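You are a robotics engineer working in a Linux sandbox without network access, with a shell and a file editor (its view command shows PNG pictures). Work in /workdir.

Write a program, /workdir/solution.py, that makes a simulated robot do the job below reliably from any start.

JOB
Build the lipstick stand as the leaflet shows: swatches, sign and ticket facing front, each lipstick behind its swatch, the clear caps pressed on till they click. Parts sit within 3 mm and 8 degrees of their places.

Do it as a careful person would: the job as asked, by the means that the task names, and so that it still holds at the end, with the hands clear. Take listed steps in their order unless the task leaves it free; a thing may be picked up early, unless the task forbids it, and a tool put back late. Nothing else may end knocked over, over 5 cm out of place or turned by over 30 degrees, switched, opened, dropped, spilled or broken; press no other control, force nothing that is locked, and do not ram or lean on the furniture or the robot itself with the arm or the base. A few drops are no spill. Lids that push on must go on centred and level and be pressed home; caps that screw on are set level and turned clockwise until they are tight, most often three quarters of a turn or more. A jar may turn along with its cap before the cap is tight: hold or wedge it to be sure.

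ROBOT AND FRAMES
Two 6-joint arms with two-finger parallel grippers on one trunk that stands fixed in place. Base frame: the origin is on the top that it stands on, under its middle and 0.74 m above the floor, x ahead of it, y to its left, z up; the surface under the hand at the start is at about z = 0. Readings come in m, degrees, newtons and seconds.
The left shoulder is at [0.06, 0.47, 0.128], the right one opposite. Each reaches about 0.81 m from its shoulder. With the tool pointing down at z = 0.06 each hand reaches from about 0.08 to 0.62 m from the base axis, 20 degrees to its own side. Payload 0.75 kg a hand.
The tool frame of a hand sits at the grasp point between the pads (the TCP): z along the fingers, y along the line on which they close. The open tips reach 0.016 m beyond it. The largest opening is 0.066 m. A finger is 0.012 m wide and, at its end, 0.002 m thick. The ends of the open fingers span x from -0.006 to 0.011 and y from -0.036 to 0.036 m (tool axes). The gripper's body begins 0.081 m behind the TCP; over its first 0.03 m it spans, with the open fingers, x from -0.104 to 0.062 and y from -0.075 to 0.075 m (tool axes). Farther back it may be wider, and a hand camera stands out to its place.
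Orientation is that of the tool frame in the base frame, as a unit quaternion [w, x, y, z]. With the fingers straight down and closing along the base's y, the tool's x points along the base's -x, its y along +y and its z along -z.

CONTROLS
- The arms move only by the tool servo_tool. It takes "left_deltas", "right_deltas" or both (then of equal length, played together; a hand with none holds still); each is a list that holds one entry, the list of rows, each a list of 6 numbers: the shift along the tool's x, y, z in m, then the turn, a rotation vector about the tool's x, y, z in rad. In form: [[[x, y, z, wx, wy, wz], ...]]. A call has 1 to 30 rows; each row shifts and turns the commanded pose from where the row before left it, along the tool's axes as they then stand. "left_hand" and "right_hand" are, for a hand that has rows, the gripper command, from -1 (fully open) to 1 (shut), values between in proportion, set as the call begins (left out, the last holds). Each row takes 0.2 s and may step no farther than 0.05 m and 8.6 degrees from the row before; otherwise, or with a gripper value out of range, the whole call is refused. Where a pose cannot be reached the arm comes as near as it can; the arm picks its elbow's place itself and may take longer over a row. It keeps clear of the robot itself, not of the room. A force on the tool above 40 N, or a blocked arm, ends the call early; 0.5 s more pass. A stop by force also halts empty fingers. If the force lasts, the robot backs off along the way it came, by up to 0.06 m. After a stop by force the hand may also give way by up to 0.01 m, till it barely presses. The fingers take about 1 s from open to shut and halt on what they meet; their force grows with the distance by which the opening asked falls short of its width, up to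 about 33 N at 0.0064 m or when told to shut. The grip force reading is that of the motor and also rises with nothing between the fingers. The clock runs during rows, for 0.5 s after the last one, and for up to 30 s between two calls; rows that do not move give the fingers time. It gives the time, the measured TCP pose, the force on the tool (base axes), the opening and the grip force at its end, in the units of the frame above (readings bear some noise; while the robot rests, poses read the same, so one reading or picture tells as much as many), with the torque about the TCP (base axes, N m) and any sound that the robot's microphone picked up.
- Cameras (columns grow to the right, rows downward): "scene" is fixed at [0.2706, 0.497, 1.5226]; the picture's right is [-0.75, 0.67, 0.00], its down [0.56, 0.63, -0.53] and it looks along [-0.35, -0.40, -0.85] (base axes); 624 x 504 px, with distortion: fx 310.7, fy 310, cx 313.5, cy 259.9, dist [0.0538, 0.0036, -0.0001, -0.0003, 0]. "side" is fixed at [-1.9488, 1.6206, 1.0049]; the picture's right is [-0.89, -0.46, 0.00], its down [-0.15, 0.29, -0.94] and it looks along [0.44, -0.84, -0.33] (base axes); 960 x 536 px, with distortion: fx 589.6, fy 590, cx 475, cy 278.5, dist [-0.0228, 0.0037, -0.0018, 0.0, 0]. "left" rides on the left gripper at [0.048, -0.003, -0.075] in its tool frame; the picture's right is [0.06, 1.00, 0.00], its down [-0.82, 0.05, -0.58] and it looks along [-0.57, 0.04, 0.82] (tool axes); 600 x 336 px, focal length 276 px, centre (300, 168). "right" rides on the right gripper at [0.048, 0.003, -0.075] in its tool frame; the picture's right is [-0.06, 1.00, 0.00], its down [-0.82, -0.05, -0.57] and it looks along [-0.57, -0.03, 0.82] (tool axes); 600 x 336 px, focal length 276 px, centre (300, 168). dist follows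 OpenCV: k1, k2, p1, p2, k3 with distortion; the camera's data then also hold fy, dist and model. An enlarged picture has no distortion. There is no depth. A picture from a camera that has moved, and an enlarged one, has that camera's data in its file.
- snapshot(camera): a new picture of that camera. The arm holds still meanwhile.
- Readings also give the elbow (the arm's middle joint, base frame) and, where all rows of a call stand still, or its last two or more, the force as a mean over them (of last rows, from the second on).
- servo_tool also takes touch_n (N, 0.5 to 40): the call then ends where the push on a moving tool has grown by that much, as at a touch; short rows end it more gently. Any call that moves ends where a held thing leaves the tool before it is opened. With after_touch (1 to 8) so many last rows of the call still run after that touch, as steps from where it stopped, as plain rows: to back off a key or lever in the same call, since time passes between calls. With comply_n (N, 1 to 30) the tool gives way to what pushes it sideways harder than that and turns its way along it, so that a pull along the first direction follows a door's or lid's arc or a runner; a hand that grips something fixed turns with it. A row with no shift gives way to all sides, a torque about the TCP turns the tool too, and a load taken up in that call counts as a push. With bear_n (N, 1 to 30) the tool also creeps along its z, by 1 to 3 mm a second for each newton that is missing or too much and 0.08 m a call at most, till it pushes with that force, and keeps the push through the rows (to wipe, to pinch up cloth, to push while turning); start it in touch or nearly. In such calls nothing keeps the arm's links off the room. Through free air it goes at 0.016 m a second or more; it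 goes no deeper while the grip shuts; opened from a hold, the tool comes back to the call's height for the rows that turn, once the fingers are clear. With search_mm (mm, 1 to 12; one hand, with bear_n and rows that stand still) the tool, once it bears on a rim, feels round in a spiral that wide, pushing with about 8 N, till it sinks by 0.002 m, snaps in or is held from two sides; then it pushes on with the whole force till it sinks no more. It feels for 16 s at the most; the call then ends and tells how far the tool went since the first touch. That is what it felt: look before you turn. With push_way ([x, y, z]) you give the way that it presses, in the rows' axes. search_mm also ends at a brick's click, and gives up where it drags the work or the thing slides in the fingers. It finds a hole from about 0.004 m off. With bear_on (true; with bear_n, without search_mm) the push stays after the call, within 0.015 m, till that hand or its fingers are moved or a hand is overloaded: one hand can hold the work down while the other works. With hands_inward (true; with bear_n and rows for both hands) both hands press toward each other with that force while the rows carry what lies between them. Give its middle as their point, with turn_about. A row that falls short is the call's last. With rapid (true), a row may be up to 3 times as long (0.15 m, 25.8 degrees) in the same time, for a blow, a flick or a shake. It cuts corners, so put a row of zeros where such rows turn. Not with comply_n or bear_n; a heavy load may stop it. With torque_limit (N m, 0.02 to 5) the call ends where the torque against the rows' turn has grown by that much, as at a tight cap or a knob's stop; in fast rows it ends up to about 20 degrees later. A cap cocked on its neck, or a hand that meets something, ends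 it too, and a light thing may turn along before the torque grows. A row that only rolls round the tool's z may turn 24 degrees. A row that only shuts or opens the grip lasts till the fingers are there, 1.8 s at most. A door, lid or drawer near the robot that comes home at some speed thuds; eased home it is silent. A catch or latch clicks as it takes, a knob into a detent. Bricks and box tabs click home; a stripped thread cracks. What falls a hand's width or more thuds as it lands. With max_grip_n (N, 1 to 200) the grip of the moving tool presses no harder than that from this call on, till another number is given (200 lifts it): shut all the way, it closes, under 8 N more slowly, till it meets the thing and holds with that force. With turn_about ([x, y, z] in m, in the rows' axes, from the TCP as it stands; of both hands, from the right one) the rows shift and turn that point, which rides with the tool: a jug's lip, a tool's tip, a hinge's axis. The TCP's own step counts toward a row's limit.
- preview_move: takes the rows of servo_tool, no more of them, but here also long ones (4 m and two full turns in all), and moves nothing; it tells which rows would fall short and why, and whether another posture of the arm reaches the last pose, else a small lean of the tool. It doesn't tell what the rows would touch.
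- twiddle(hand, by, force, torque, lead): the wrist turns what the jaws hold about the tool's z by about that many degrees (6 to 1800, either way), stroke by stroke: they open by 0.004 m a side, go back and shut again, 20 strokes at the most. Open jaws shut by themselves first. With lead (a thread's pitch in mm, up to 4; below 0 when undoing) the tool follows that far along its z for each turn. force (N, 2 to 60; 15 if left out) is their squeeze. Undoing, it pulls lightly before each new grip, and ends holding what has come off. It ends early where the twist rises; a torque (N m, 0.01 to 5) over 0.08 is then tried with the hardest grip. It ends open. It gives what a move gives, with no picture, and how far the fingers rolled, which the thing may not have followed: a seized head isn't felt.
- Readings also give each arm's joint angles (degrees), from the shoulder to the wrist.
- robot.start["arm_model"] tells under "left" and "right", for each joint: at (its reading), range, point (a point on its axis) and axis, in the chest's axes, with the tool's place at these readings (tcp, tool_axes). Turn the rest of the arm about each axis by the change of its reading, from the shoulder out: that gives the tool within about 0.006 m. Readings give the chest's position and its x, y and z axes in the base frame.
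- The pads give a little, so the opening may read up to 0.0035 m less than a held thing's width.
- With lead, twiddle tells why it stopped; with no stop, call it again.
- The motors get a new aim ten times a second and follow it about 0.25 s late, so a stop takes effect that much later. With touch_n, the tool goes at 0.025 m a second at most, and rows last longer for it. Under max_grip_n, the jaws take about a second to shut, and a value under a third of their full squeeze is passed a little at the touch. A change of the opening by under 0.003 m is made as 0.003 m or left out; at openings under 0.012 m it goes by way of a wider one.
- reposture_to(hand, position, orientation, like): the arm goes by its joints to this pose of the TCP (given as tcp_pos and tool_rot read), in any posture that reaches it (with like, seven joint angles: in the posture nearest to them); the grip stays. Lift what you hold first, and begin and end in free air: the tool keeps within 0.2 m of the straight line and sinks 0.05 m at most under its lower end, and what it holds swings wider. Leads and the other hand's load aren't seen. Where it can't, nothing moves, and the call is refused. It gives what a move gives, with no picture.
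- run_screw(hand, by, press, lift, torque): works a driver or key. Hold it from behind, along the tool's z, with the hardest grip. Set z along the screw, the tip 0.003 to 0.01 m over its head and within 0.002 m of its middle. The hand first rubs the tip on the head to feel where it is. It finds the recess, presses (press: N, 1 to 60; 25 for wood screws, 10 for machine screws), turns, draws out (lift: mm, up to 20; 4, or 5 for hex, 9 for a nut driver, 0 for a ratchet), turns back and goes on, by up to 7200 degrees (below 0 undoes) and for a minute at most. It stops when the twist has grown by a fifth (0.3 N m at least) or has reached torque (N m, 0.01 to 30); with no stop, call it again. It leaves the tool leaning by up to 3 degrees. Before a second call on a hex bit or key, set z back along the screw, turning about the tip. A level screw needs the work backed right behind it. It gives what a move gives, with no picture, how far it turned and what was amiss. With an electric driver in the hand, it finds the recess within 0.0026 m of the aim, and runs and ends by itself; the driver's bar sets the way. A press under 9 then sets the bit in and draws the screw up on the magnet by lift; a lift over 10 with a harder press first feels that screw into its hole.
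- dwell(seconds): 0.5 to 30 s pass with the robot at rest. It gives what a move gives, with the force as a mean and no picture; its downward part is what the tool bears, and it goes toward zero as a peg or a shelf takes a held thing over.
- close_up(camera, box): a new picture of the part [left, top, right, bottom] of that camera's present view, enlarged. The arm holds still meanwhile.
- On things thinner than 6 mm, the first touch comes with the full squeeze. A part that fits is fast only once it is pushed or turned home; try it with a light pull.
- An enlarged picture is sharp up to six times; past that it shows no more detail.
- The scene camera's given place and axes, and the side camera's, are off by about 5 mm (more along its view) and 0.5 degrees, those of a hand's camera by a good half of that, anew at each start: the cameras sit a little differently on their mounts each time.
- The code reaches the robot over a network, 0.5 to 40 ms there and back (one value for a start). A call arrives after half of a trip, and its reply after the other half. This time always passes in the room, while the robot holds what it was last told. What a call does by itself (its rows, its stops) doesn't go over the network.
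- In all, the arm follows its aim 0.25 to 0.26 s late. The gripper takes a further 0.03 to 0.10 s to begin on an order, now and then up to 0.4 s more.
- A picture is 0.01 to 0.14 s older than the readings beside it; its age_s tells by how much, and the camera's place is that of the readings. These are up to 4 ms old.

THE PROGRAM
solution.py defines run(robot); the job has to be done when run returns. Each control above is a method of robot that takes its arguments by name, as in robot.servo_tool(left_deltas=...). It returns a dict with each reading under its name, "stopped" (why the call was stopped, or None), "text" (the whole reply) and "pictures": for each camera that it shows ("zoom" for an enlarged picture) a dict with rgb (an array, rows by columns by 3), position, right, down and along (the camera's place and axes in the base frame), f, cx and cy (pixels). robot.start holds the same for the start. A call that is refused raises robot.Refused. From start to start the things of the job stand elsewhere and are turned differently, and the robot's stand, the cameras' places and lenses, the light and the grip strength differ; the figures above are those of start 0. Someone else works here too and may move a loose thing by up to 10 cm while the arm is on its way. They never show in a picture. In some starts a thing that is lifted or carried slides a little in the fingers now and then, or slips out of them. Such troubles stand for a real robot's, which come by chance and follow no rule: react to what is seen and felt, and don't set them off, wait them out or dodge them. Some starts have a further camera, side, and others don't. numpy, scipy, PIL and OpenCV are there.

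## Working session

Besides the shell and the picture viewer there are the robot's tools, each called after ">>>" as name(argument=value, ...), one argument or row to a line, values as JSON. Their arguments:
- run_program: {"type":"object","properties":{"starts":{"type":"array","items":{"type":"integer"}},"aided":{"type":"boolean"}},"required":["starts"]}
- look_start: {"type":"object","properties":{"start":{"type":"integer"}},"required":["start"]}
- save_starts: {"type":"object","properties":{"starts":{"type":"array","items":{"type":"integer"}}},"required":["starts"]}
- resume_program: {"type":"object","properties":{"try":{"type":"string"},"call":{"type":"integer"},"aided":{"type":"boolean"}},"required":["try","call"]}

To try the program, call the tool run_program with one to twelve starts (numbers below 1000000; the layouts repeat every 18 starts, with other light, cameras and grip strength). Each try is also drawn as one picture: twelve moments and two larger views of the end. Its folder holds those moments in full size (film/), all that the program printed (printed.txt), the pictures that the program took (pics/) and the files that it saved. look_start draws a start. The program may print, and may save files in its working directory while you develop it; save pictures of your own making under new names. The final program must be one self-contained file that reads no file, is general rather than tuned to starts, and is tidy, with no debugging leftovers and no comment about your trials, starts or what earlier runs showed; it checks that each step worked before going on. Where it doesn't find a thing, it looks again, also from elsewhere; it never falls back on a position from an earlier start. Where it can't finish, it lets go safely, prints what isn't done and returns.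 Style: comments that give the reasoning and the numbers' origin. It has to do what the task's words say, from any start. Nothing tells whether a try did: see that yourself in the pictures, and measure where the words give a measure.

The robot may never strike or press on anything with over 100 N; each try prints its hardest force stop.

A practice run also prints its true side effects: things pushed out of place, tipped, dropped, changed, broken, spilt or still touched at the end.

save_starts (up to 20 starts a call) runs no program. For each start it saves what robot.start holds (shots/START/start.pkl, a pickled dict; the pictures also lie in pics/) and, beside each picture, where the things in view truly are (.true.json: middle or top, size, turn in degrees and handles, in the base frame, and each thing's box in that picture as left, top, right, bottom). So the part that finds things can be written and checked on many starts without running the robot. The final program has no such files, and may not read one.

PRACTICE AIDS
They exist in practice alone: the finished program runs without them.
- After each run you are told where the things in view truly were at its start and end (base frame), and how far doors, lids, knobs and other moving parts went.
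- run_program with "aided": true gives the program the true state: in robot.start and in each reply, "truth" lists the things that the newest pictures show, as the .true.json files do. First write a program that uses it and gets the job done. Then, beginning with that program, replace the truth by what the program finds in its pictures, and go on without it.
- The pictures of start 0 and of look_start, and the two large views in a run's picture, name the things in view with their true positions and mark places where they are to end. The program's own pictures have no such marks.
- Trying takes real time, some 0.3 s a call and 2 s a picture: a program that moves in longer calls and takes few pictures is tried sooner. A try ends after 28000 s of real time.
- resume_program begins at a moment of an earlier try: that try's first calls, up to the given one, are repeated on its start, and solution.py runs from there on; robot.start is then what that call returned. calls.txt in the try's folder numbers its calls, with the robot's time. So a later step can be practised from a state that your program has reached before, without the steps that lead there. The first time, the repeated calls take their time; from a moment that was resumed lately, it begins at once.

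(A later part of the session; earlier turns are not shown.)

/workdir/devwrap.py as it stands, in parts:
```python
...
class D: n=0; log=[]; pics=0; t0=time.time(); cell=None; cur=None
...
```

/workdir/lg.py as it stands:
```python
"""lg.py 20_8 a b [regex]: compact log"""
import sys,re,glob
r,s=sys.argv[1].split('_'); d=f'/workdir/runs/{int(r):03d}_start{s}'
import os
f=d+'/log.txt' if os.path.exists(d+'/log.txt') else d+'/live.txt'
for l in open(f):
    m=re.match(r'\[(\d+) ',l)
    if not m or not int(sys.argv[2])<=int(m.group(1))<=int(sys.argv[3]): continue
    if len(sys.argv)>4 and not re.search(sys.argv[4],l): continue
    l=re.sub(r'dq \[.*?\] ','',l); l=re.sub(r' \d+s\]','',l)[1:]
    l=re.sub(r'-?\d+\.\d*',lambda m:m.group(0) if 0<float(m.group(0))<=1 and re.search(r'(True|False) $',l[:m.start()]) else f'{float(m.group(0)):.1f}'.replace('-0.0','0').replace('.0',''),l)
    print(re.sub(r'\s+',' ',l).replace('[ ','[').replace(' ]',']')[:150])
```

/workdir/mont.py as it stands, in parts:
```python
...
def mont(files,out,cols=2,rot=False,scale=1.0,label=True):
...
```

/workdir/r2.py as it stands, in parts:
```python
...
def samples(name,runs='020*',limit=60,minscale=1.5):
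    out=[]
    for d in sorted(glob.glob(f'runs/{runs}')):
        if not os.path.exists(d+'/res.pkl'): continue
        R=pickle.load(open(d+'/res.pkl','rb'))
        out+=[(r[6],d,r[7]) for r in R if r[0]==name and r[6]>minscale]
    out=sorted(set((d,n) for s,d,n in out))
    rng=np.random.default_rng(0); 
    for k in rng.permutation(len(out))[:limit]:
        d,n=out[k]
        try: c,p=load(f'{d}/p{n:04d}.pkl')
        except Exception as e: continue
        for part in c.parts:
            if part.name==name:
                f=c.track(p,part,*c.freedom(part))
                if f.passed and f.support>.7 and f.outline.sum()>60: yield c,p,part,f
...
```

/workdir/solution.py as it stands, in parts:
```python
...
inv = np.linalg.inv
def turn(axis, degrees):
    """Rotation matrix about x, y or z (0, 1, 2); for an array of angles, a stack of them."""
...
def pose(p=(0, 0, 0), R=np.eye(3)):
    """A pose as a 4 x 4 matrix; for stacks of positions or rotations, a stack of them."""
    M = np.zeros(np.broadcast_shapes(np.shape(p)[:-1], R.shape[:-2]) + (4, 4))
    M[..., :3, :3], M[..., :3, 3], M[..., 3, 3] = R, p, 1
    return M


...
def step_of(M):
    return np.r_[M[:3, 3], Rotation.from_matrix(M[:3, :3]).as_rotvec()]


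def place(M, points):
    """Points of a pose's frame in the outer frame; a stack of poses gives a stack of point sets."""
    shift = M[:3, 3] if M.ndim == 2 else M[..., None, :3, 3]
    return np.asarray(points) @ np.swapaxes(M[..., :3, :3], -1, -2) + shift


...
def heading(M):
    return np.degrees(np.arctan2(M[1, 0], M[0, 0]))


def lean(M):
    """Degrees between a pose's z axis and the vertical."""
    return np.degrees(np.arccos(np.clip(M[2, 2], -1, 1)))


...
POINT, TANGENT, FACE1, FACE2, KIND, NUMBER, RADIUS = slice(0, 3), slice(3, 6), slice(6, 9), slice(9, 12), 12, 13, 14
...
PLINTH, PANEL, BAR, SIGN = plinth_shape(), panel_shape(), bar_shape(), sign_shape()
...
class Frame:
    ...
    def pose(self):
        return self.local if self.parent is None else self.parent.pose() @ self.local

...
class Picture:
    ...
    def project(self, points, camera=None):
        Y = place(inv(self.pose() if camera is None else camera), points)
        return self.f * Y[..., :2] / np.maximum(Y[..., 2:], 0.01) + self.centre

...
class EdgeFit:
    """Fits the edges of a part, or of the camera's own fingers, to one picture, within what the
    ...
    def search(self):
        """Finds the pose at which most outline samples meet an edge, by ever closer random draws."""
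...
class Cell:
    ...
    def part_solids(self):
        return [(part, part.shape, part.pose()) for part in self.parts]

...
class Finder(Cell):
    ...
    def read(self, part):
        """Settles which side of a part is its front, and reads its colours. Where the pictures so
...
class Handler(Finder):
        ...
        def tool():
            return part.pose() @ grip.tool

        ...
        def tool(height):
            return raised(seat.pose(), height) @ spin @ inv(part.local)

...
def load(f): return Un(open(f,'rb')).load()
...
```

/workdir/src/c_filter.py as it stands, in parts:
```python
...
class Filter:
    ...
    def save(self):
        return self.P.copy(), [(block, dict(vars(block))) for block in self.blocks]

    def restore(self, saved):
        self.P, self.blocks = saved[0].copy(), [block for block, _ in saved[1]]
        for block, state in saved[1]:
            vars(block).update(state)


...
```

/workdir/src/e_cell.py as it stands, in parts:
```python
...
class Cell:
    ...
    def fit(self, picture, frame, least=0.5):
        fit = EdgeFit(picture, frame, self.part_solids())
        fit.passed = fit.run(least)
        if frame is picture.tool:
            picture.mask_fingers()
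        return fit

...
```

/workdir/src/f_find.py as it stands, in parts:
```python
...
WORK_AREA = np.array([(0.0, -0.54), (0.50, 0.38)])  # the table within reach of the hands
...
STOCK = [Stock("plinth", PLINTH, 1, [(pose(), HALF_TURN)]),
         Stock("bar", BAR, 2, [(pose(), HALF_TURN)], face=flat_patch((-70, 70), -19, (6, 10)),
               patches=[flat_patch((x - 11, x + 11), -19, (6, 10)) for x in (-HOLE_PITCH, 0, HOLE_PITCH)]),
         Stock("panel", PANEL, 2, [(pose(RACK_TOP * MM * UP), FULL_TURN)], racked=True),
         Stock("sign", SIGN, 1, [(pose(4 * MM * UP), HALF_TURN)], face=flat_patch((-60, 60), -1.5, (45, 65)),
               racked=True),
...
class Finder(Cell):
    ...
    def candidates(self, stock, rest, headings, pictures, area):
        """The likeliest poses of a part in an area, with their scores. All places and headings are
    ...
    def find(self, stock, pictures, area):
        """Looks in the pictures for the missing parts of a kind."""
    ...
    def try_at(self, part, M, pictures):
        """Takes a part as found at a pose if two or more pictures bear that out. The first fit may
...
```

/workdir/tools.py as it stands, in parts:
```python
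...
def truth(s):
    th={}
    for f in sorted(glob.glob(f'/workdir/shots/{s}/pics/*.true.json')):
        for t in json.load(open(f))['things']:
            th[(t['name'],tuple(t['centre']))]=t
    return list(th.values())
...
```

View /workdir/tmp/m.png

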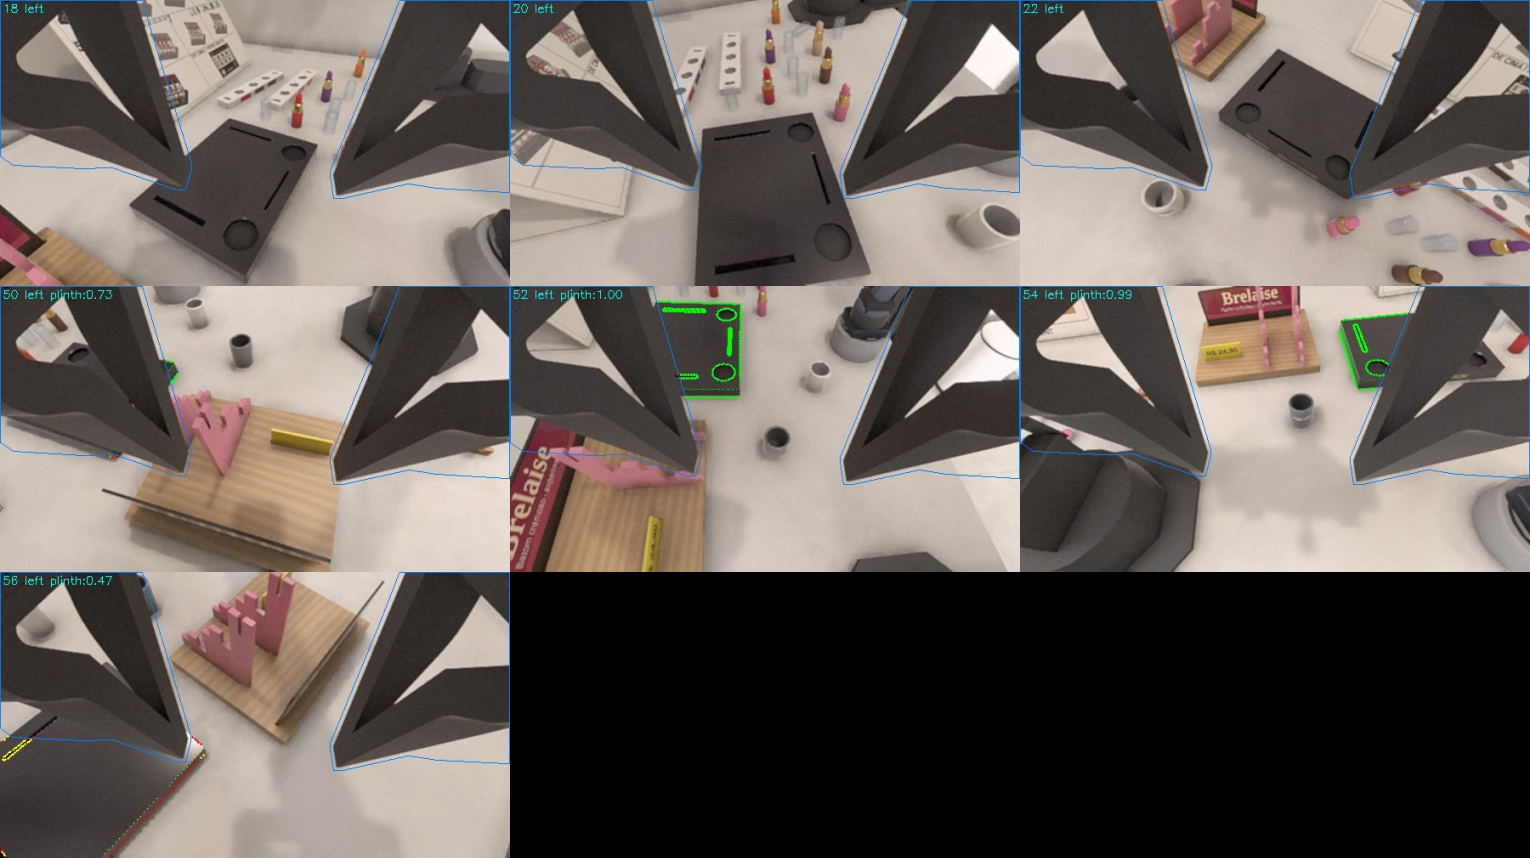

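```bash
cd /workdir && cat src/c_filter.py
```

```text
# ----------------------------------------------------------------------------------------------
# The filter: what is known of the arms' errors and the parts' poses
# ----------------------------------------------------------------------------------------------
def spread(shift_mm, turn_degrees):
    """Standard deviations of a pose, as six numbers."""
    return np.r_[np.ones(3) * shift_mm * MM, np.radians(np.ones(3) * turn_degrees)]


class Filter:
    """One covariance over blocks of unknowns; each block keeps its own estimate and takes steps."""

    def __init__(self):
        self.P = np.zeros((0, 0))
        self.blocks = []

    def add(self, block, sigma):
        n, k = len(self.P), len(sigma)
        block.index = slice(n, n + k)
        self.P = np.pad(self.P, (0, k))
        self.blocks.append(block)
        self.forget(block.index, sigma)

    def forget(self, index, sigma):
        self.P[index, :] = self.P[:, index] = 0
        self.P[index, index] = np.diag(np.square(sigma))

    def columns(self, index, values):
        W = np.zeros((6, len(self.P)))
        W[:, index] = values
        return W

    def step(self, dx):
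        for block in self.blocks:
            block.step(dx[block.index])

    def whiten(self, W):
        """For a motion W dx: L and K with motion = L z and dx = K z, z being standard normal."""
        values, vectors = np.linalg.eigh(W @ self.P @ W.T)
        root = np.sqrt(np.maximum(values, 1e-14))
        return vectors * root, self.P @ W.T @ vectors / root

    def narrow(self, K, information):
        self.P -= K @ (np.eye(6) - inv(np.eye(6) + information)) @ K.T
        self.P = (self.P + self.P.T) / 2

    def observe(self, H, miss, sigma):
        """Takes in that H dx equals the miss, to within those standard deviations."""
        gain = self.P @ H.T @ inv(H @ self.P @ H.T + np.diag(np.square(sigma)))
        self.step(gain @ miss)
        self.P -= gain @ H @ self.P

    def between(self, a, b):
        """The covariance of one frame's pose against another's, as a twist."""
        W = a.motion() - b.motion()
        return W @ self.P @ W.T

    def save(self):
        return self.P.copy(), [(block, dict(vars(block))) for block in self.blocks]

    def restore(self, saved):
        self.P, self.blocks = saved[0].copy(), [block for block, _ in saved[1]]
        for block, state in saved[1]:
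            vars(block).update(state)


def doubt(covariance, points):
    """The largest level standard deviation among points, for a twist's covariance or a stack of them."""
    J = point_motion(np.eye(6), points)[:, :2]
    return np.sqrt(np.einsum("pai,...ij,paj->...p", J, covariance, J).max(-1))


class Frame:
    """A pose that rides on a parent: a part on the table, on the stand or in a hand, or a camera."""

    def __init__(self, filter_, local, sigma, parent=None):
        self.filter, self.local, self.parent = filter_, local, parent
        filter_.add(self, sigma)

    def step(self, dx):
        if dx.any():
            self.local = self.local @ nudge(dx)

    def pose(self):
        return self.local if self.parent is None else self.parent.pose() @ self.local

    def motion(self):
        """How the frame moves with each unknown of the filter."""
        W = self.filter.columns(self.index, twists(self.pose()))
        return W if self.parent is None else W + self.parent.motion()

    def put(self, local, sigma, parent=None):
        """Starts the estimate afresh."""
        self.local, self.parent = local, parent
        self.filter.forget(self.index, sigma)

    def loosen(self, sigma, about=None):
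        """Allows for a small unseen move, along the frame's own axes or those of another pose."""
        A = np.diag(sigma) if about is None else np.linalg.solve(twists(self.pose()), twists(about)) * sigma
        self.filter.P[self.index, self.index] += A @ A.T

    def hand_to(self, parent, relabel=np.eye(4)):
        """Lets the frame ride on another parent, keeping what is known of its place. A part that
        looks alike when turned may have its axes relabelled by such a turn."""
        world, W = self.pose() @ relabel, self.motion()
        if parent is not None:
            W = W - parent.motion()
        F = np.eye(len(self.filter.P))
        F[self.index] = np.linalg.solve(twists(world), W)
        self.filter.P = F @ self.filter.P @ F.T
        self.local, self.parent = (world if parent is None else inv(parent.pose()) @ world), parent


class Part(Frame):
    """A part of the stand. Below the height sunk it is hidden in the rack that it comes in."""

    def __init__(self, filter_, stock):
        super().__init__(filter_, pose(), np.zeros(6))
        self.stock, self.name, self.shape = stock, stock.name, stock.shape
        self.sunk, self.pictures, self.colours, self.taken_from = -1.0, [], None, None


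def tool_reading(reply, hand):
    return pose(reply[hand + "_tcp_pos"], Rotation.from_quat(np.roll(reply[hand + "_tool_rot"], -1)).as_matrix())


def camera_reading(data):
    return rigid(data["position"], [data["right"], data["down"], data["along"]])


class Tool:
    """The true pose of a hand. It differs from the reading as if each joint's zero were off by
    degrees and the shoulder by millimetres; what is left, the slop, changes as the joints turn."""
    ZERO, SLOP = np.array([1.5, 1.5, 1.5, 3.0, 2.0, 5.0]), np.full(6, 0.06)

    def __init__(self, filter_, hand, start):
        self.filter, self.hand, self.errors = filter_, hand, np.zeros(12)
        self.q, self.width = inverse(SHOULDER[hand], tool_reading(start, hand)), start[hand + "_width"]
        filter_.add(self, np.r_[self.ZERO, self.SLOP])
        self.stand = Frame(filter_, SHOULDER[hand], spread(5, 0.5))
        self.lens = start["pictures"][hand]
        self.mount = inv(tool_reading(start, hand)) @ camera_reading(start["pictures"][hand])
        self.camera = Frame(filter_, self.mount, spread((2.5, 2.5, 4.5), 0.4), self)

    def step(self, dx):
        self.errors = self.errors + dx

    def true_joints(self, q=None):
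        return (self.q if q is None else q) + self.errors[:6] + self.errors[6:]

    def pose(self, q=None):
        return forward(self.stand.local, self.true_joints(q))

    def motion(self, q=None):
        J = joint_twists(self.stand.local, self.true_joints(q))
        return self.filter.columns(self.index, np.hstack([J, J])) + self.stand.motion()

    def joints_for(self, M):
        """What the motors read when the tool truly has that pose."""
        return inverse(self.stand.local, M) - self.true_joints(0)

    def note(self, reading):
        q = inverse(SHOULDER[self.hand], reading)
        keep = np.exp(-np.abs(q - self.q) / 10)
        P, slop = self.filter.P, slice(self.index.stop - 6, self.index.stop)
        P[slop] *= keep[:, None]
        P[:, slop] *= keep
        P[slop, slop] += np.diag(self.SLOP ** 2 * (1 - keep ** 2))
        self.q, self.errors = q, self.errors * np.r_[np.ones(6), keep]


# ----------------------------------------------------------------------------------------------
# Fitting edges to a picture
# ----------------------------------------------------------------------------------------------
def in_sight(eyes, points, edges, part, solids):
    """Which edge samples of a part no solid hides. Solids are triples of owner, shape and pose."""
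    free = points[..., 2] > part.sunk
    for owner, shape, M in solids:
        if not shape.clear:
            back = inv(M)
            hidden = shape.hides(place(back, eyes), place(back, points), -0.3 * MM if owner is part else MM)
            free &= ~hidden | ((edges[:, KIND] == HOLE) & (owner is part))
    return free


FAINT = 0.02  # the change of log brightness per pixel at a clear cap's outline


class Picture:
    """A picture of a hand camera. Its pose follows what the filter learns later about the arm."""

    def __init__(self, data, tool, fixed_solids=()):
        self.rgb = data["rgb"].astype(np.float32)
        self.f, self.centre = data["f"], np.array([data["cx"], data["cy"]])
        self.size = np.array(self.rgb.shape[1::-1])
        self.tool, self.q, self.width, self.fixed_solids = tool, tool.q, tool.width, list(fixed_solids)
        self.mask_fingers()

    def mask_fingers(self):
        self.fingers = np.zeros(self.rgb.shape[:2], np.uint8)
        for piece in finger_pieces(self.width):
            hull = cv2.convexHull(self.project(piece, self.tool.camera.local).astype(np.int32))
            cv2.fillConvexPoly(self.fingers, hull, 1)
        self.fingers = cv2.dilate(self.fingers, np.ones((2 * int(self.f / 110) + 3,) * 2, np.uint8))

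    def white(self):
        """The colour of the pale table, which fills most of a picture."""
        room = self.rgb[::4, ::4][self.fingers[::4, ::4] == 0]
        return np.median(room[room.sum(1) >= np.median(room.sum(1))], 0)

    def pose(self):
        return self.tool.pose(self.q) @ self.tool.camera.local

    def motion(self):
        return self.tool.motion(self.q) + self.tool.filter.columns(self.tool.camera.index, twists(self.pose()))

    def project(self, points, camera=None):
        Y = place(inv(self.pose() if camera is None else camera), points)
        return self.f * Y[..., :2] / np.maximum(Y[..., 2:], 0.01) + self.centre

    def lookup(self, image, pixels, outside=0):
        """The image's values at a table of pixel places."""
        p = np.clip(pixels - 0.5, -9, 9999).astype(np.float32)
        return cv2.remap(image, p[..., 0], p[..., 1], cv2.INTER_LINEAR, borderValue=(outside,) * 3)

    def shows(self, pixels):
        """Which of a table of pixel places are inside the picture and clear of the fingers."""
        return self.lookup(self.fingers, pixels, 1) == 0

    def grain(self, blur):
        """How the edges within about that many pixels run, as the cosine and sine of twice their
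        angle, so that edges of all ways cancel; and, as a third layer, where the room is in view."""
        smooth = cv2.GaussianBlur(np.log(self.rgb + 40), (0, 0), 0.8)
        smooth = 2 * smooth - smooth.mean(-1, keepdims=True)  # a change of hue counts twice
        dx, dy = (cv2.Sobel(smooth, -1, *way, scale=1 / 8) for way in ((1, 0), (0, 1)))
        power = (dx * dx + dy * dy).mean(-1, keepdims=True)
        ridge = (power / cv2.dilate(power + 1e-9, np.ones((3, 3)))[..., None]) ** 2
        ways = np.dstack([(dx * dx - dy * dy).mean(-1), (2 * dx * dy).mean(-1)]) * ridge / (power + FAINT ** 2)
        free = (self.fingers == 0)[..., None]
        ways = cv2.GaussianBlur(ways * free, (0, 0), blur) * 2 * blur
        return np.dstack([ways / np.sqrt(1 + (ways ** 2).sum(-1, keepdims=True)), free])

    def edge_strength(self, pixels, normals, kinds, reach):
        """Across each edge sample: offsets, the contrast there, and how much it counts as that edge."""
        offsets = np.arange(-reach - 1, reach + 1.1, 0.5)
        line = pixels[:, None] + offsets[:, None] * normals[:, None]
        along = (normals[:, ::-1] * [1, -1])[:, None]
        colour = np.mean([self.lookup(self.rgb, line + k * along) for k in (-2, -1, 0, 1, 2)], 0)
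        change = colour[:, 4:] - colour[:, :-4]
        grey = change.mean(-1)
        contrast = np.sqrt(grey ** 2 + 2 * ((change - grey[..., None]) ** 2).mean(-1))
        contrast = np.where((kinds == DARK)[:, None], grey, np.where((kinds == HOLE)[:, None], -grey, contrast))
        # Noise and shading grow with the brightness, so contrast counts relative to it.
        relative = np.maximum(contrast, 0) / (0.05 * np.minimum(colour[:, 4:], colour[:, :-4]).mean(-1) + 2)
        peak = np.zeros_like(contrast, bool)
        peak[:, 1:-1] = (contrast[:, 1:-1] >= contrast[:, :-2]) & (contrast[:, 1:-1] > contrast[:, 2:])
        inside = ((line > 3) & (line < self.size - 3)).all(-1)[:, 2:-2]
        return offsets[2:-2], contrast, peak * inside * relative ** 2 / (relative ** 2 + 2), line[:, 2:-2]


class EdgeFit:
    """Fits the edges of a part, or of the camera's own fingers, to one picture, within what the
    filter holds possible."""

    def __init__(self, picture, frame, solids=()):
        self.picture, self.frame, self.filter = picture, frame, frame.filter
        self.own_fingers = frame is picture.tool
        M, eye = frame.pose(), picture.pose()[:3, 3]
        if self.own_fingers:
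            self.samples = finger_shape(picture.width).edges
        else:
            edges = frame.shape.edges.copy()
            edges[:, POINT], facing, crease = frame.shape.seen_from(place(inv(M), eye), edges)
            edges[crease, KIND] = CREASE
            points = place(M, edges[:, POINT])
            facing &= picture.shows(picture.project(points)[None])[0]
            if facing.any():
                facing &= in_sight(eye, points, edges, frame, [*solids, *picture.fixed_solids])
            self.samples = edges[facing]
        self.outline = self.samples[:, KIND] != CREASE
        self.seen, self.support, self.z = self.outline.sum() >= 12, 0.0, np.zeros(6)

    def linearise(self):
        """Pixels and outward normals of the samples, and their shift in pixels per unit of z."""
        picture, s, M = self.picture, self.samples, self.frame.pose()
        C = picture.pose()
        X = place(M, s[:, POINT])
        pixels = picture.project(X, C)
        tangent = unit(picture.project(X + 1e-4 * s[:, TANGENT] @ M[:3, :3].T, C) - pixels)
        normals = tangent[:, ::-1] * [1, -1]
        Y = place(inv(C), X)
        self.scale = picture.f / Y[:, 2]
        grad = (self.scale[:, None] * np.c_[normals, -(normals * Y[:, :2]).sum(1) / Y[:, 2]]) @ C[:3, :3].T
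        out = (s[:, FACE2] + s[:, FACE1] * (s[:, KIND, None] != HOLE)) @ M[:3, :3].T
        sign = np.where((grad * out).sum(1) < 0, -1.0, 1.0)[:, None]
        return pixels, normals * sign, np.hstack([grad, np.cross(X, grad)]) * sign @ self.L

    def profiles(self, reach):
        pixels, normals, J = self.linearise()
        offsets, contrast, merit, line = self.picture.edge_strength(pixels, normals, self.samples[:, KIND], reach)
        if not self.own_fingers:
            merit = merit * self.picture.shows(line)
        return J, offsets, contrast, merit.astype(np.float32)

    def move_to(self, z):
        self.filter.step(self.K @ (z - self.z))
        self.z = z

    def search(self):
        """Finds the pose at which most outline samples meet an edge, by ever closer random draws."""
        wander = norm(self.linearise()[2], axis=1).max()
        reach = int(np.clip(3.5 * wander, 3, 80))
        J, offsets, _, merit = self.profiles(reach)
        keep = np.flatnonzero(self.outline)
        keep = keep[::len(keep) // 150 + 1]
        J, merit, rng = J[keep], merit[keep], np.random.default_rng(0)
        draws = self.z + rng.standard_normal((1500, 6)) * np.linspace(0, 1, 1500)[:, None] ** 0.5 * 1.6
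        blur = max(0.45 * min(wander, 20), 0.7)
        while True:
            bell = np.exp(-0.5 * (np.arange(-int(6 * blur), int(6 * blur) + 1) / (2 * blur)) ** 2)
            padded = np.pad(merit, ((0, 0), (len(bell) // 2,) * 2))
            near = functools.reduce(np.maximum, (b * padded[:, k:k + len(offsets)] for k, b in enumerate(bell)))
            near[:, [0, -1]] = 0
            at = np.clip(np.rint(2 * ((draws - self.z) @ J.T + reach)).astype(int), 0, len(offsets) - 1)
            score = near[np.arange(len(J)), at].mean(1) - 0.002 * (draws ** 2).sum(1)
            best = draws[np.argsort(-score)[:40]]
            if blur <= 0.7:
                return self.move_to(best[0])
            blur = max(0.75 * blur, 0.7)
            jitter = np.linalg.cholesky(inv(2 * np.eye(6) + J.T @ J / len(J) / blur ** 2 * 3))
            draws = np.vstack([best, np.repeat(best, 25, 0) + rng.standard_normal((1000, 6)) @ jitter.T])

    def refine(self, reach):
        """Least squares on the nearest edges; returns the information that they give on z."""
        J, offsets, contrast, merit = self.profiles(reach + 1)
        k = np.clip((merit * np.exp(-0.5 * (offsets / reach * 1.5) ** 2)).argmax(1), 1, len(offsets) - 2)
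        i = np.arange(len(k))
        a, b, c = contrast[i, k - 1], contrast[i, k], contrast[i, k + 1]
        found = offsets[k] + 0.25 * np.clip((a - c) / np.minimum(a - 2 * b + c, -1e-6), -2, 2)
        merit, numbers = merit[i, k], self.samples[:, NUMBER].astype(int)
        # The samples of one edge share an error (bevels, blur) of about 0.15 mm and 0.2 px.
        shared = (0.2 + 0.15 * MM * self.scale) * np.where(self.outline, 1, 2)
        variance = 0.3 ** 2 + np.bincount(numbers)[numbers] * shared ** 2
        width, z = shared + 0.15 * reach, self.z
        for _ in range(8):
            miss = found - J @ (z - self.z)
            weight = merit * (merit > 0.15) / variance / (1 + (miss / (1.5 * width)) ** 2) ** 2
            information = J.T @ (J * weight[:, None])
            z = z + np.linalg.solve(information + np.eye(6), J.T @ (weight * miss) - z)
        self.move_to(z)
        self.agrees = (np.abs(miss) < 2 * width) & (merit > 0.2)
        self.support = self.agrees[self.outline].mean()
        return information

    def run(self, least=0.5):
        """True, with the filter updated, if that share of the outline lies on edges."""
        if not self.seen:
            return False
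        saved = self.filter.save()
        self.L, self.K = self.filter.whiten(self.frame.motion() - self.picture.motion())
        self.search()
        for reach in (4, 2, 2):
            information = self.refine(int(reach * max(1, self.scale.mean() * 0.3 * MM)))
        if self.support < least or norm(self.z) > 6:
            self.filter.restore(saved)
            return False
        self.filter.narrow(self.K, information)
        return True
```

```bash
cd /workdir && cat > sv.py <<'EOF'
"""survey replay helpers"""
from solution import *
import glob, tools
def survey_state(d):
    ns=sorted(int(f[-8:-4]) for f in glob.glob(d+'/p0*.pkl'))
    end=int(re.search(r'\[(\d+) .*SURVEYED',open(d+'/log.txt').read()).group(1))
    ns=[n for n in ns if 16<n<=end]
    log=open(d+'/log.txt').read()
    first=int(re.search(r'\[(\d+) .*try_at bar',log).group(1))
    ns=[n for n in ns if n<=first]
    cell,last=load(f'{d}/p{ns[-1]:04d}.pkl'); pics=[]
    for n in ns:
        c,p=load(f'{d}/p{n:04d}.pkl')
        if np.abs(p.size-np.array([600,336])).max()>0 or p.f>400: continue
        p.tool=next(a for a in cell.arms if a.hand==p.tool.hand); p.n=n; p.fixed_solids=[(None,s,M) for _,s,M in p.fixed_solids]; pics.append(p)
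    return cell,pics
def true_parts(s,cell):
    t=tools.truth(s); pl=t[0]
    T=pose((*pl['centre'][:2],0),turn(2,pl['yaw'])); G=cell.plinth.pose()@inv(T)
    return [(x['name'],place(G,np.array(x['centre'])),x['yaw']) for x in t],G
def overlay(cell,pics,out,extra=()):
    ims=[]
    for p in pics:
        im=(255*(p.rgb/255)**.75).astype('u1')[:,:,::-1].copy()
        for part in cell.parts:
            f=EdgeFit(p,part,cell.part_solids())
            for u in p.project(place(part.pose(),f.samples[f.outline][:,POINT])): cv2.circle(im,(int(u[0]),int(u[1])),0,(0,255,0),-1)
        for shape,M in extra:
            for u in p.project(place(M,shape.edges[:,POINT])): 
                if abs(u).max()<3000: cv2.circle(im,(int(u[0]),int(u[1])),0,(255,0,0),-1)
        im=im[::-1,::-1].copy(); cv2.putText(im,str(getattr(p,'n','')),(3,14),0,.45,(255,255,0),1); ims.append(im)
    from mont import mont
    mont(ims,out,2 if len(ims)<=4 else 3,scale=1.2 if len(ims)<=4 else .85)
EOF
cat > t.py <<'EOF'
from sv import *
cell,pics=survey_state('runs/031_start3')
print([p.n for p in pics])
t,G=true_parts(3,cell); print(step_of(G))
ex=[(PANEL,G@pose((.341,y,.018),turn(2,-90))) for y in (.2,.26)]+[(SIGN,G@pose((.453,.28,.004),turn(2,-90)))]
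for a in cell.arms: print(a.hand,a.errors[:6],np.sqrt(np.diag(cell.filter.P))[a.index][:6])
overlay(cell,pics[-4:],'tmp/m.png',ex)
c2=load('runs/031_start3/'+sorted(f for f in os.listdir('runs/031_start3') if f.startswith('state'))[0])[0]
for p in c2.parts: print(p.name,p.pose()[:3,3]*1000,heading(p.pose()),lean(p.pose()))
for a in c2.arms: print(a.hand,a.errors[:6],np.sqrt(np.diag(c2.filter.P))[a.index][:6])
EOF
python t.py
```

```text
[18, 20, 22, 25, 27, 30, 34, 36, 38, 40, 43, 46, 50, 52, 54, 56]
[ 0.  0. -0. -0. -0.  0.]
left [ 0.33 -0.29  0.05 -1.43 -2.06 -0.47] [0.58 0.29 0.3  0.11 0.36 0.18]
right [-0.31  0.05 -0.94  1.33  0.16 -4.22] [0.58 0.24 0.45 0.07 0.46 0.19]
plinth [320.84   3.    -0.49] -93.65584018232106 0.22598250568167497
bar [ 336.18 -302.26   -0.1 ] -97.05789745360202 0.007152961776490043
bar [ 425.69 -267.34    0.02] -105.06224496056514 0.009165860149913791
panel [471.89 291.09  15.65] -172.74187853205441 2.0522345124614136
panel [352.53 260.75  18.65] -90.90955271841408 0.5379680737534759
sign [469.19 279.49   3.39] -90.47544605987648 2.5278883098243634
ticket [496.39 238.16   7.89] -90.95096032003207 0.211557987339778
cup [198.41 219.17   0.  ] -0.8435112185320973 0.0004018463233118424
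cup [111.16 102.23  -0.02] -1.0231232066443963 0.0008576167963466408
lipstick [185.12 -97.84   0.01] -1.0719425519764967 0.0020515011766996725
lipstick [ 210.57 -440.71   -0.  ] -1.1496566724874209 0.0016108801514552735
lipstick [ 175.89 -191.43    0.02] -0.3990444410860395 0.001104746149175702
lipstick [ 284.85 -166.07    0.03] 0.6135542856879975 0.0016247722994764506
lipstick [ 257.51 -282.83    0.04] 0.29067291420837327 0.0014931241594285734
lipstick [ 160.47 -279.04   -0.01] 0.2968972130122726 0.0012463989958988386
cap [ 226.09 -169.28    0.01] 0.39099993808223976 0.00011665497716482407
cap [ 228.8  -219.8     0.01] 0.8691905849973888 0.0005727319549449903
cap [ 212.65 -307.54    0.01] 1.4142617817733594 6.16020020746893e-05
cap [  99.45 -323.55    0.01] 0.40436826797773673 0.0003312454704139177
cap [ 347.66 -166.3     0.02] 0.32215539544042304 0.0007510753086739416
cap [492.68 322.25  -0.  ] 1.8552723300253442 0.00021687027042642399
left [-0.21 -0.29  0.13 -1.41 -2.16 -0.43] [0.49 0.09 0.11 0.06 0.11 0.14]
right [-0.99 -0.23 -0.43  1.36 -0.2  -4.3 ] [0.49 0.06 0.09 0.05 0.08 0.13]
```

View /workdir/tmp/m.png

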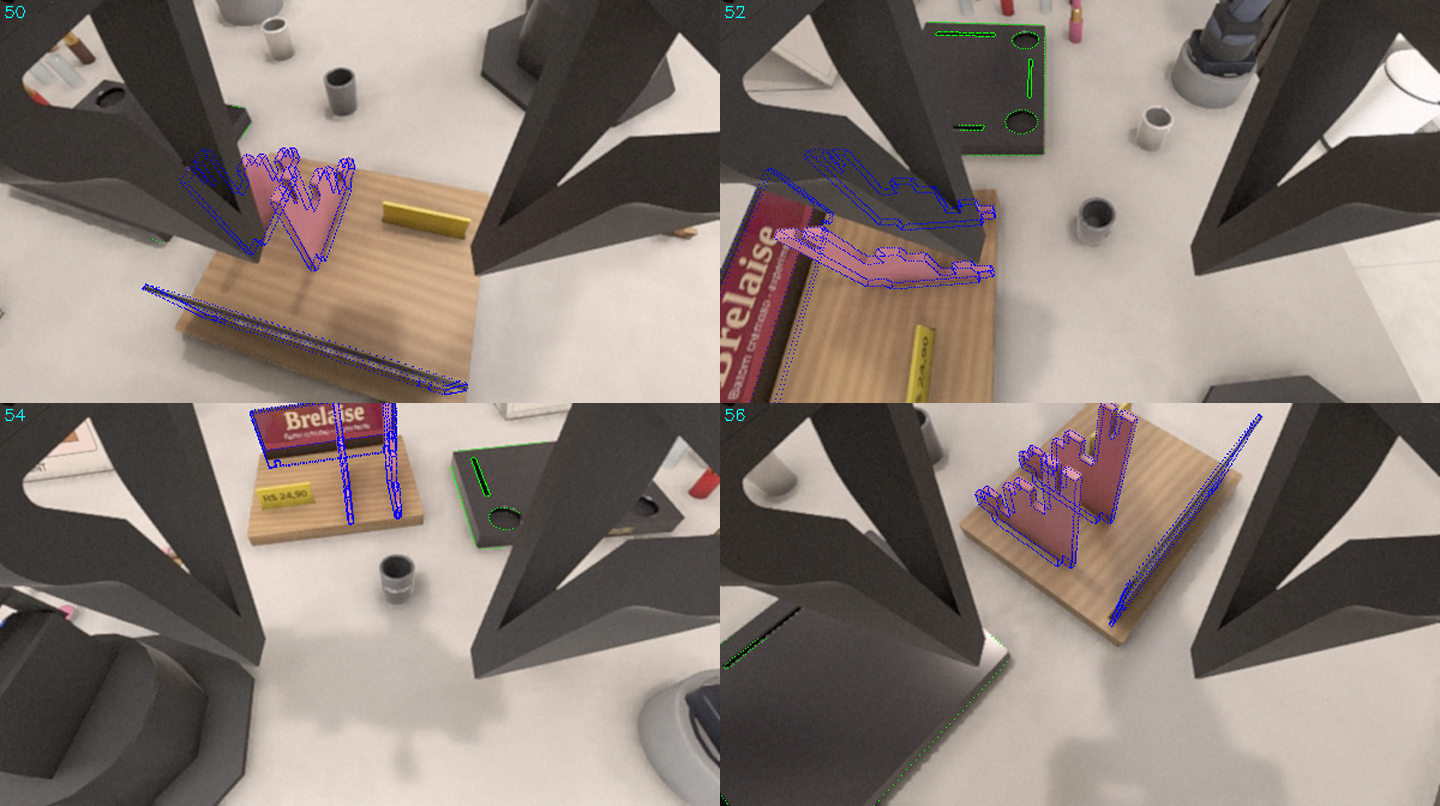

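```bash
cd /workdir
for s in 12 13 7; do echo == $s; cat runs/031_start$s/printed.txt | cut -c1-150 | head -40; done
```

```text
== 12
Setback at the left panel: the panel isn't where it was.
Setback at the pale bar: the bar isn't where it was.
0+H 1!+H 2!+H 3+H 4++--+h+++h+++H 5+H 6+H 7+H 8-+H 9+H 10+H 11++H(16) 12+-+H(16) 13++H(12) 14++H(16) 15++H(12) 16++H(12) 17--+H 18+H 19+H 325MB cpu 10
calls 896 pics 167 2003s
== 13
Setback at the left panel: the panel isn't where it was.
Setback at the front right lipstick: the right arm fell short.
Setback at the front right lipstick: the right arm fell short.
Setback at the front right lipstick: the right arm fell short.
Setback at the front right lipstick: the right arm fell short.
Setback at the front right lipstick: the right arm fell short.
Setback at the front right lipstick: the right arm fell short.
Setback at the front right lipstick: the right arm fell short.
Setback at the front right lipstick: the right arm fell short.
ms(aims)
    ~~~~~~~~~~~~~~^^^^^^
  File "solution.py", line 999, in play_aims
    self.check(self.cell.call("servo_tool", **{self.hand + "_deltas": [rows[k:k + 30]]}))
    ~~~~~~~~~~^^^^^^^^^^^^^^^^^^^^^^^^^^^^^^^^^^^^^^^^^^^^^^^^^^^^^^^^^^^^^^^^^^^^^^^^^^^
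  File "solution.py", line 983, in check
    raise HeldBack(f"the {self.hand} arm fell short")
<run_path>.HeldBack: the right arm fell short

0+H 1!+H 2+h+H 3+h+H 4+--+--+H 5+H 6+H 7+H 8+H 9+H 10!!!!!!! 290MB cpu 88
calls 553 pics 115 1195s
== 7
Setback at the sign: the left arm was stopped in row 8 (left hand): the held thing left the tool; the commanded pose is now the measured one.
Setback at the cap of the front right lipstick: no hand can take the cap to its place.
Setback at the cap of the front right lipstick: no hand can take the cap to its place.
Setback at the cap of the front right lipstick: no hand can take the cap to its place.
Setback at the cap of the front right lipstick: no hand can take the cap to its place.
Setback at the cap of the front right lipstick: no hand can take the cap to its place.
Setback at the cap of the front right lipstick: no hand can take the cap to its place.
Setback at the cap of the front right lipstick: no hand can take the cap to its place.
Setback at the cap of the front right lipstick: no hand can take the cap to its place.
          ~^^^^^^^^^^^^^^^^^
  File "solution.py", line 2260, in _
    say('MOVE_ASIDE',part.name); old(self,part,seat); say('moved to',part.pose()[:3,3]*1000,part.pose()[:3,2])
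                                 ~~~^^^^^^^^^^^^^^^^
  File "solution.py", line 1771, in move_aside
    raise Stuck(f"no hand can take the {part.name} to its place")
<run_path>.Stuck: no hand can take the cap to its place

0+H 1+H 2+H 3+H 4!+++H 5+H 6+H 7+H 8-+H 9+H 10+H 11++H(20) 12++H(16) 13++H(20) 14++H(8) 15++H(20) 16!!!!!!! 371MB cpu 110
calls 624 pics 121 1355s
```

```bash
cd /workdir && for s in 6 7 8 11 12 13 14; do echo == $s; python lg.py 31_$s 0 130 'try_at (panel|sign|tick|cap|cup|lips)|SURV' | awk '{$1="";$2=""; print}' | sed 's/lean 0//' | cut -c1-60 | awk '/panel|sign|tick|False|SURV/ || /\[0\.[0-6]/' | paste -sd'|' ; done
```

```text
== 6
  panel True [340.4 153.8] -90  [0.9] 8|  panel True [339.5 214] -89  [0.9] 8|  sign True [453.3 234.7] -89  [0.9] 8|  ticket True [333.6 294.2] -91  [1] 5|  lipstick True [275.2 -330.8] 1  [0.9] 8|  lipstick True [295.9 -438.1] -1  [1] 7|  lipstick True [278.7 -198] -1  [1] 7|  lipstick False [242.8 -392.2] 0  [] 0|  lipstick True [372.5 -209.8] -0  [0.9] 8|  lipstick True [330 -197.9] -1  [1] 7|  lipstick False [132.5 -171.7] 0  [] 0|  lipstick False [187.5 -236.2] -1  [] 0|  lipstick True [157.7 -365.4] -0  [0.9] 3
== 7
  panel True [329.8 153.4] -90  [1] 8|  panel True [329.1 213.7] -87  [0.9] 8|  sign True [439.3 233.5] -90  [0.9] 7|  ticket True [322 294.2] -89  [1] 6|  lipstick True [243.3 -333.6] 1  [0.9] 7|  lipstick True [329 -437] 1  [0.9] 6|  lipstick True [245.1 -189.2] -1  [1] 8|  lipstick True [262.2 -291.8] -1  [1] 7|  lipstick True [241.8 -244.6] -0  [1] 7|  lipstick True [161.7 -364.7] 1  [0.9] 5
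== 8
  panel True [346.9 256] -90  [0.9] 7|  panel True [346.1 196.4] -91  [0.9] 8|  sign True [459.6 274.9] -90  [0.9] 7|  ticket True [343.4 336.1] -89  [0.9] 6|  lipstick True [260.4 -288] -0  [1] 8|  lipstick True [158 -365.8] -1  [0.9] 6|  lipstick True [274 -196.7] -1  [0.9] 8|  lipstick True [155.5 -213.9] -2  [1] 8|  lipstick True [261 -149.2] -1  [0.5 0.9] 8|  lipstick True [160.6 -285.3] -1  [1] 7
== 11
  panel True [346.1 213.3] -90  [0.9] 7|  panel True [344.1 153.1] -90  [0.9] 8|  sign True [458 232.4] -91  [0.9] 6|  ticket True [341.9 293.4] -91  [0.9] 6|  lipstick True [254 -441.2] 0  [0.9] 8|  lipstick True [335.6 -206.1] 0  [1] 8|  lipstick True [277.1 -191] 0  [1] 8|  lipstick True [170.3 -373.1] 0  [0.9] 8|  lipstick True [272.6 -290.6] -1  [1] 8|  lipstick True [145.6 -262] -0  [0.9] 8
== 12
  panel True [337.5 153] -90  [1] 8|  panel True [449.8 293.2] -175  [0.6 0.6 0.6] 4|  sign True [452.3 234] -92  [0.8 0.9] 5|  ticket True [332.4 293.5] -89  [1] 5|  lipstick True [280.5 -340.9] -0  [1] 7|  lipstick True [276.3 -213.9] -0  [1] 8|  lipstick True [283 -493] -0  [0.9] 3|  lipstick True [331.2 -186.2] -1  [1] 8|  lipstick True [271 -416.5] 0  [1] 7|  lipstick True [167.7 -242.8] 0  [1] 5|  panel True [337.9 213.8] -89  [0.7 1] 4
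== 13
  panel True [344.7 154.5] -90  [1] 8|  panel False [481.6 210.3] -6  [0.5 0.4 0.5] 0|  panel True [485.1 244.1] -4  [0.5 0.6 0.6] 5|  sign True [458.7 233] -90  [0.8 0.9] 8|  ticket True [495.9 276.4] -88  [0.7 0.8] 2|  lipstick True [163.6 -369.1] -1  [0.9] 8|  lipstick True [257.9 -393.4] 1  [0.8 0.8 0.8] 8|  lipstick True [311.7 -190.1] 0  [1] 7|  lipstick True [171.6 -234.1] 0  [1] 8|  lipstick True [262.5 -338.3] 1  [1] 8|  lipstick True [155.6 -186.7] 0  [0.9] 8|  panel True [348.4 215.2] -91  [1] 4|  ticket True [343.5 293.7] -91  [1] 4
== 14
  panel True [338.5 198.8] -90  [0.9] 8|  panel True [339.2 259.5] -91  [0.9] 5|  sign True [452.8 277] -91  [0.8 0.9] 6|  ticket True [335.3 338.2] -89  [1] 4|  lipstick True [386.9 -428.4] 0  [0.9] 7|  lipstick True [277.5 -292.7] 0  [0.9] 8|  lipstick True [137.3 -350.2] 1  [0.9] 7|  lipstick True [144.7 -120.2] 1  [1] 8|  lipstick True [265.4 -147] 0  [1] 8|  lipstick True [151.8 -209.4] -0  [1] 8
```

```bash
cd /workdir && cat > t.py <<'EOF'
from sv import *
import sys
for s in (3,12,13):
    cell,pics=survey_state(f'runs/031_start{s}')
    for p in pics[-1:]: cell.fit(p,cell.plinth)
    t,G=true_parts(s,cell)
    print(s,[(n[:7],(c[:2]*1000).round().tolist()) for n,c,y in t if n[:3] in('ste','hea','pri')],len(pics))
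    cell.find(STOCK[1],pics,WORK_AREA)
    for st in STOCK[2:5]:
        part=next(p for p in cell.missing if p.stock is st); out=[]
        t0=time.time(); C=cell.candidates(st,*st.rests[0],pics,WORK_AREA); t1=time.time()
        for sc,M in C[:10]:
            b=cell.filter.save(); r=cell.try_at(part,M,pics)
            out.append(f'{sc:.2f}({M[0,3]*1000:.0f},{M[1,3]*1000:.0f},{heading(M):.0f}):{max(D.vs,default=0):.2f}/{len(part.pictures)}')
            if r: cell.parts.remove(part)
            cell.filter.restore(b)
        print(' ',st.name,f'{t1-t0:.1f}s {time.time()-t1:.1f}s',*out)
EOF
python t.py; python lg.py 31_12 100 190 'STEP|track.* bar|strike|try_at bar' | head -12
```

```text
3 [('stepped', [345.0, 263.0]), ('stepped', [345.0, 203.0]), ('header ', [457.0, 283.0]), ('price t', [340.0, 342.0])] 16
  panel 6.9s 2.1s 0.40(343,263,-89):0.88/6 0.39(343,203,-89):0.92/7 0.39(478,301,-177):0.63/5 0.39(478,302,-179):0.70/5 0.38(477,308,-179):0.79/5 0.36(478,312,-176):0.70/5 0.36(477,225,-2):0.74/4 0.36(476,269,-179):0.75/5 0.34(477,239,-4):0.66/6 0.33(472,270,168):0.59/5
  sign 3.9s 2.7s 0.42(457,286,-92):0.83/7 0.40(483,328,-93):0.57/5 0.40(458,323,-91):0.57/5 0.39(469,277,-83):0.65/6 0.36(461,354,-82):0.61/5 0.36(479,334,-88):0.54/0 0.35(476,267,-90):0.61/7 0.35(477,317,-102):0.51/0 0.32(482,228,-85):0.49/0 0.32(368,359,-72):0.40/0
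  ticket 4.3s 1.4s 0.49(488,241,-91):0.80/4 0.48(476,317,-88):0.78/5 0.47(489,277,-91):0.72/5 0.47(477,309,-88):0.79/5 0.47(477,280,-88):0.76/5 0.46(454,271,-91):0.83/5 0.46(477,263,-88):0.76/5 0.46(489,258,-92):0.73/5 0.44(489,304,-91):0.90/4 0.44(453,352,-87):0.84/4
12 [('stepped', [337.0, 212.0]), ('stepped', [337.0, 152.0]), ('header ', [449.0, 233.0]), ('price t', [331.0, 292.0])] 16
  panel 6.7s 1.9s 0.38(337,151,-90):0.96/8 0.35(446,289,-179):0.66/4 0.34(447,301,-178):0.67/3 0.34(447,310,-178):0.64/3 0.34(447,310,-176):0.64/3 0.33(450,257,4):0.69/4 0.33(446,270,-178):0.70/4 0.32(447,264,-180):0.70/4 0.31(458,225,5):0.77/4 0.31(467,209,8):0.84/4
  sign 3.5s 1.9s 0.39(463,276,-88):0.70/4 0.39(451,235,-90):0.85/4 0.35(464,227,-80):0.79/4 0.33(480,272,-97):0.53/0 0.32(439,267,-73):0.46/0 0.32(472,190,-78):0.45/0 0.32(475,234,-103):0.59/4 0.32(450,189,-90):0.57/5 0.30(461,304,-87):0.66/4 0.29(321,-277,-96):0.52/0
  ticket 4.0s 0.7s 0.55(446,277,-89):0.85/3 0.53(330,291,-90):0.99/5 0.53(465,215,-86):0.84/4 0.51(446,269,-92):0.87/3 0.51(448,212,-87):0.88/4 0.50(448,207,-89):0.86/4 0.50(447,224,-89):0.85/4 0.50(465,206,-86):0.85/4 0.50(466,222,-85):0.87/4 0.48(446,306,-85):0.88/3
13 [('stepped', [343.0, 215.0]), ('stepped', [344.0, 155.0]), ('header ', [454.0, 236.0]), ('price t', [336.0, 294.0])] 15
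  panel 6.4s 2.3s 0.37(344,152,-90):0.95/8 0.37(342,213,-90):0.87/8 0.33(480,212,-0):0.58/7 0.30(316,-141,-18):0.42/0 0.29(479,204,-1):0.58/6 0.29(486,251,-2):0.57/6 0.26(318,-109,168):0.36/0 0.26(490,288,178):0.57/7 0.25(317,-145,166):0.49/0 0.24(329,-87,164):0.40/0
  sign 3.2s 2.8s 0.49(455,234,-90):0.86/8 0.40(454,227,-89):0.84/8 0.36(470,233,-101):0.68/8 0.32(469,210,-100):0.51/0 0.32(457,247,-90):0.79/8 0.29(456,291,-91):0.55/7 0.29(458,301,-94):0.49/0 0.28(459,134,-87):0.46/0 0.28(491,360,-97):0.45/0 0.28(387,-343,-94):0.24/0
  ticket 3.7s 1.5s 0.50(493,205,-88):0.64/5 0.50(493,202,-89):0.64/5 0.49(492,277,-88):0.61/7 0.47(492,242,-89):0.79/6 0.46(338,293,-91):0.92/8 0.45(491,228,-88):0.81/5 0.44(450,164,-88):0.61/7 0.43(481,202,-92):0.68/5 0.42(480,211,-93):0.74/5 0.42(493,288,-88):0.62/7
140 STEP 2 pale bar 
142 track right f=276 bar True 0.89 n=345 z=0.7 [-0.4 -0.2 0.1 0 0.1 0] 
144 track right f=276 bar True 0.98 n=412 z=0.9 [0.3 0 0.1 0 0 0] 
147 track right f=364 bar True 0.99 n=173 z=0.5 [-0.1 -0.2 -0.1 0 0 0] 
149 track right f=276 bar False 0.07 n=183 z=0.2 [0 0 0 0 0 0] 
151 strike_off bar [352.5 -332.1 -0.1] 
170 try_at bar True [358.6 -409.1] -103 lean 0 [1] 6 
172 track right f=276 bar True 0.90 n=342 z=0.9 [-0.3 -0.3 -0.1 0 0 0] 
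176 track right f=389 bar True 0.97 n=173 z=0.4 [0.1 -0.1 -0.1 0 0 0] 
179 track right f=329 bar True 0.96 n=186 z=1.1 [-0.3 0.2 0.1 0 0 0] 
186 track right f=276 bar True 0.91 n=174 z=0.5 [-0.1 -0.5 -0.2 -0.1 0 0] 
189 track left f=873 bar True 0.99 n=143 z=2.9 [0.7 -0.6 -0.7 0 0.1 0] 
```

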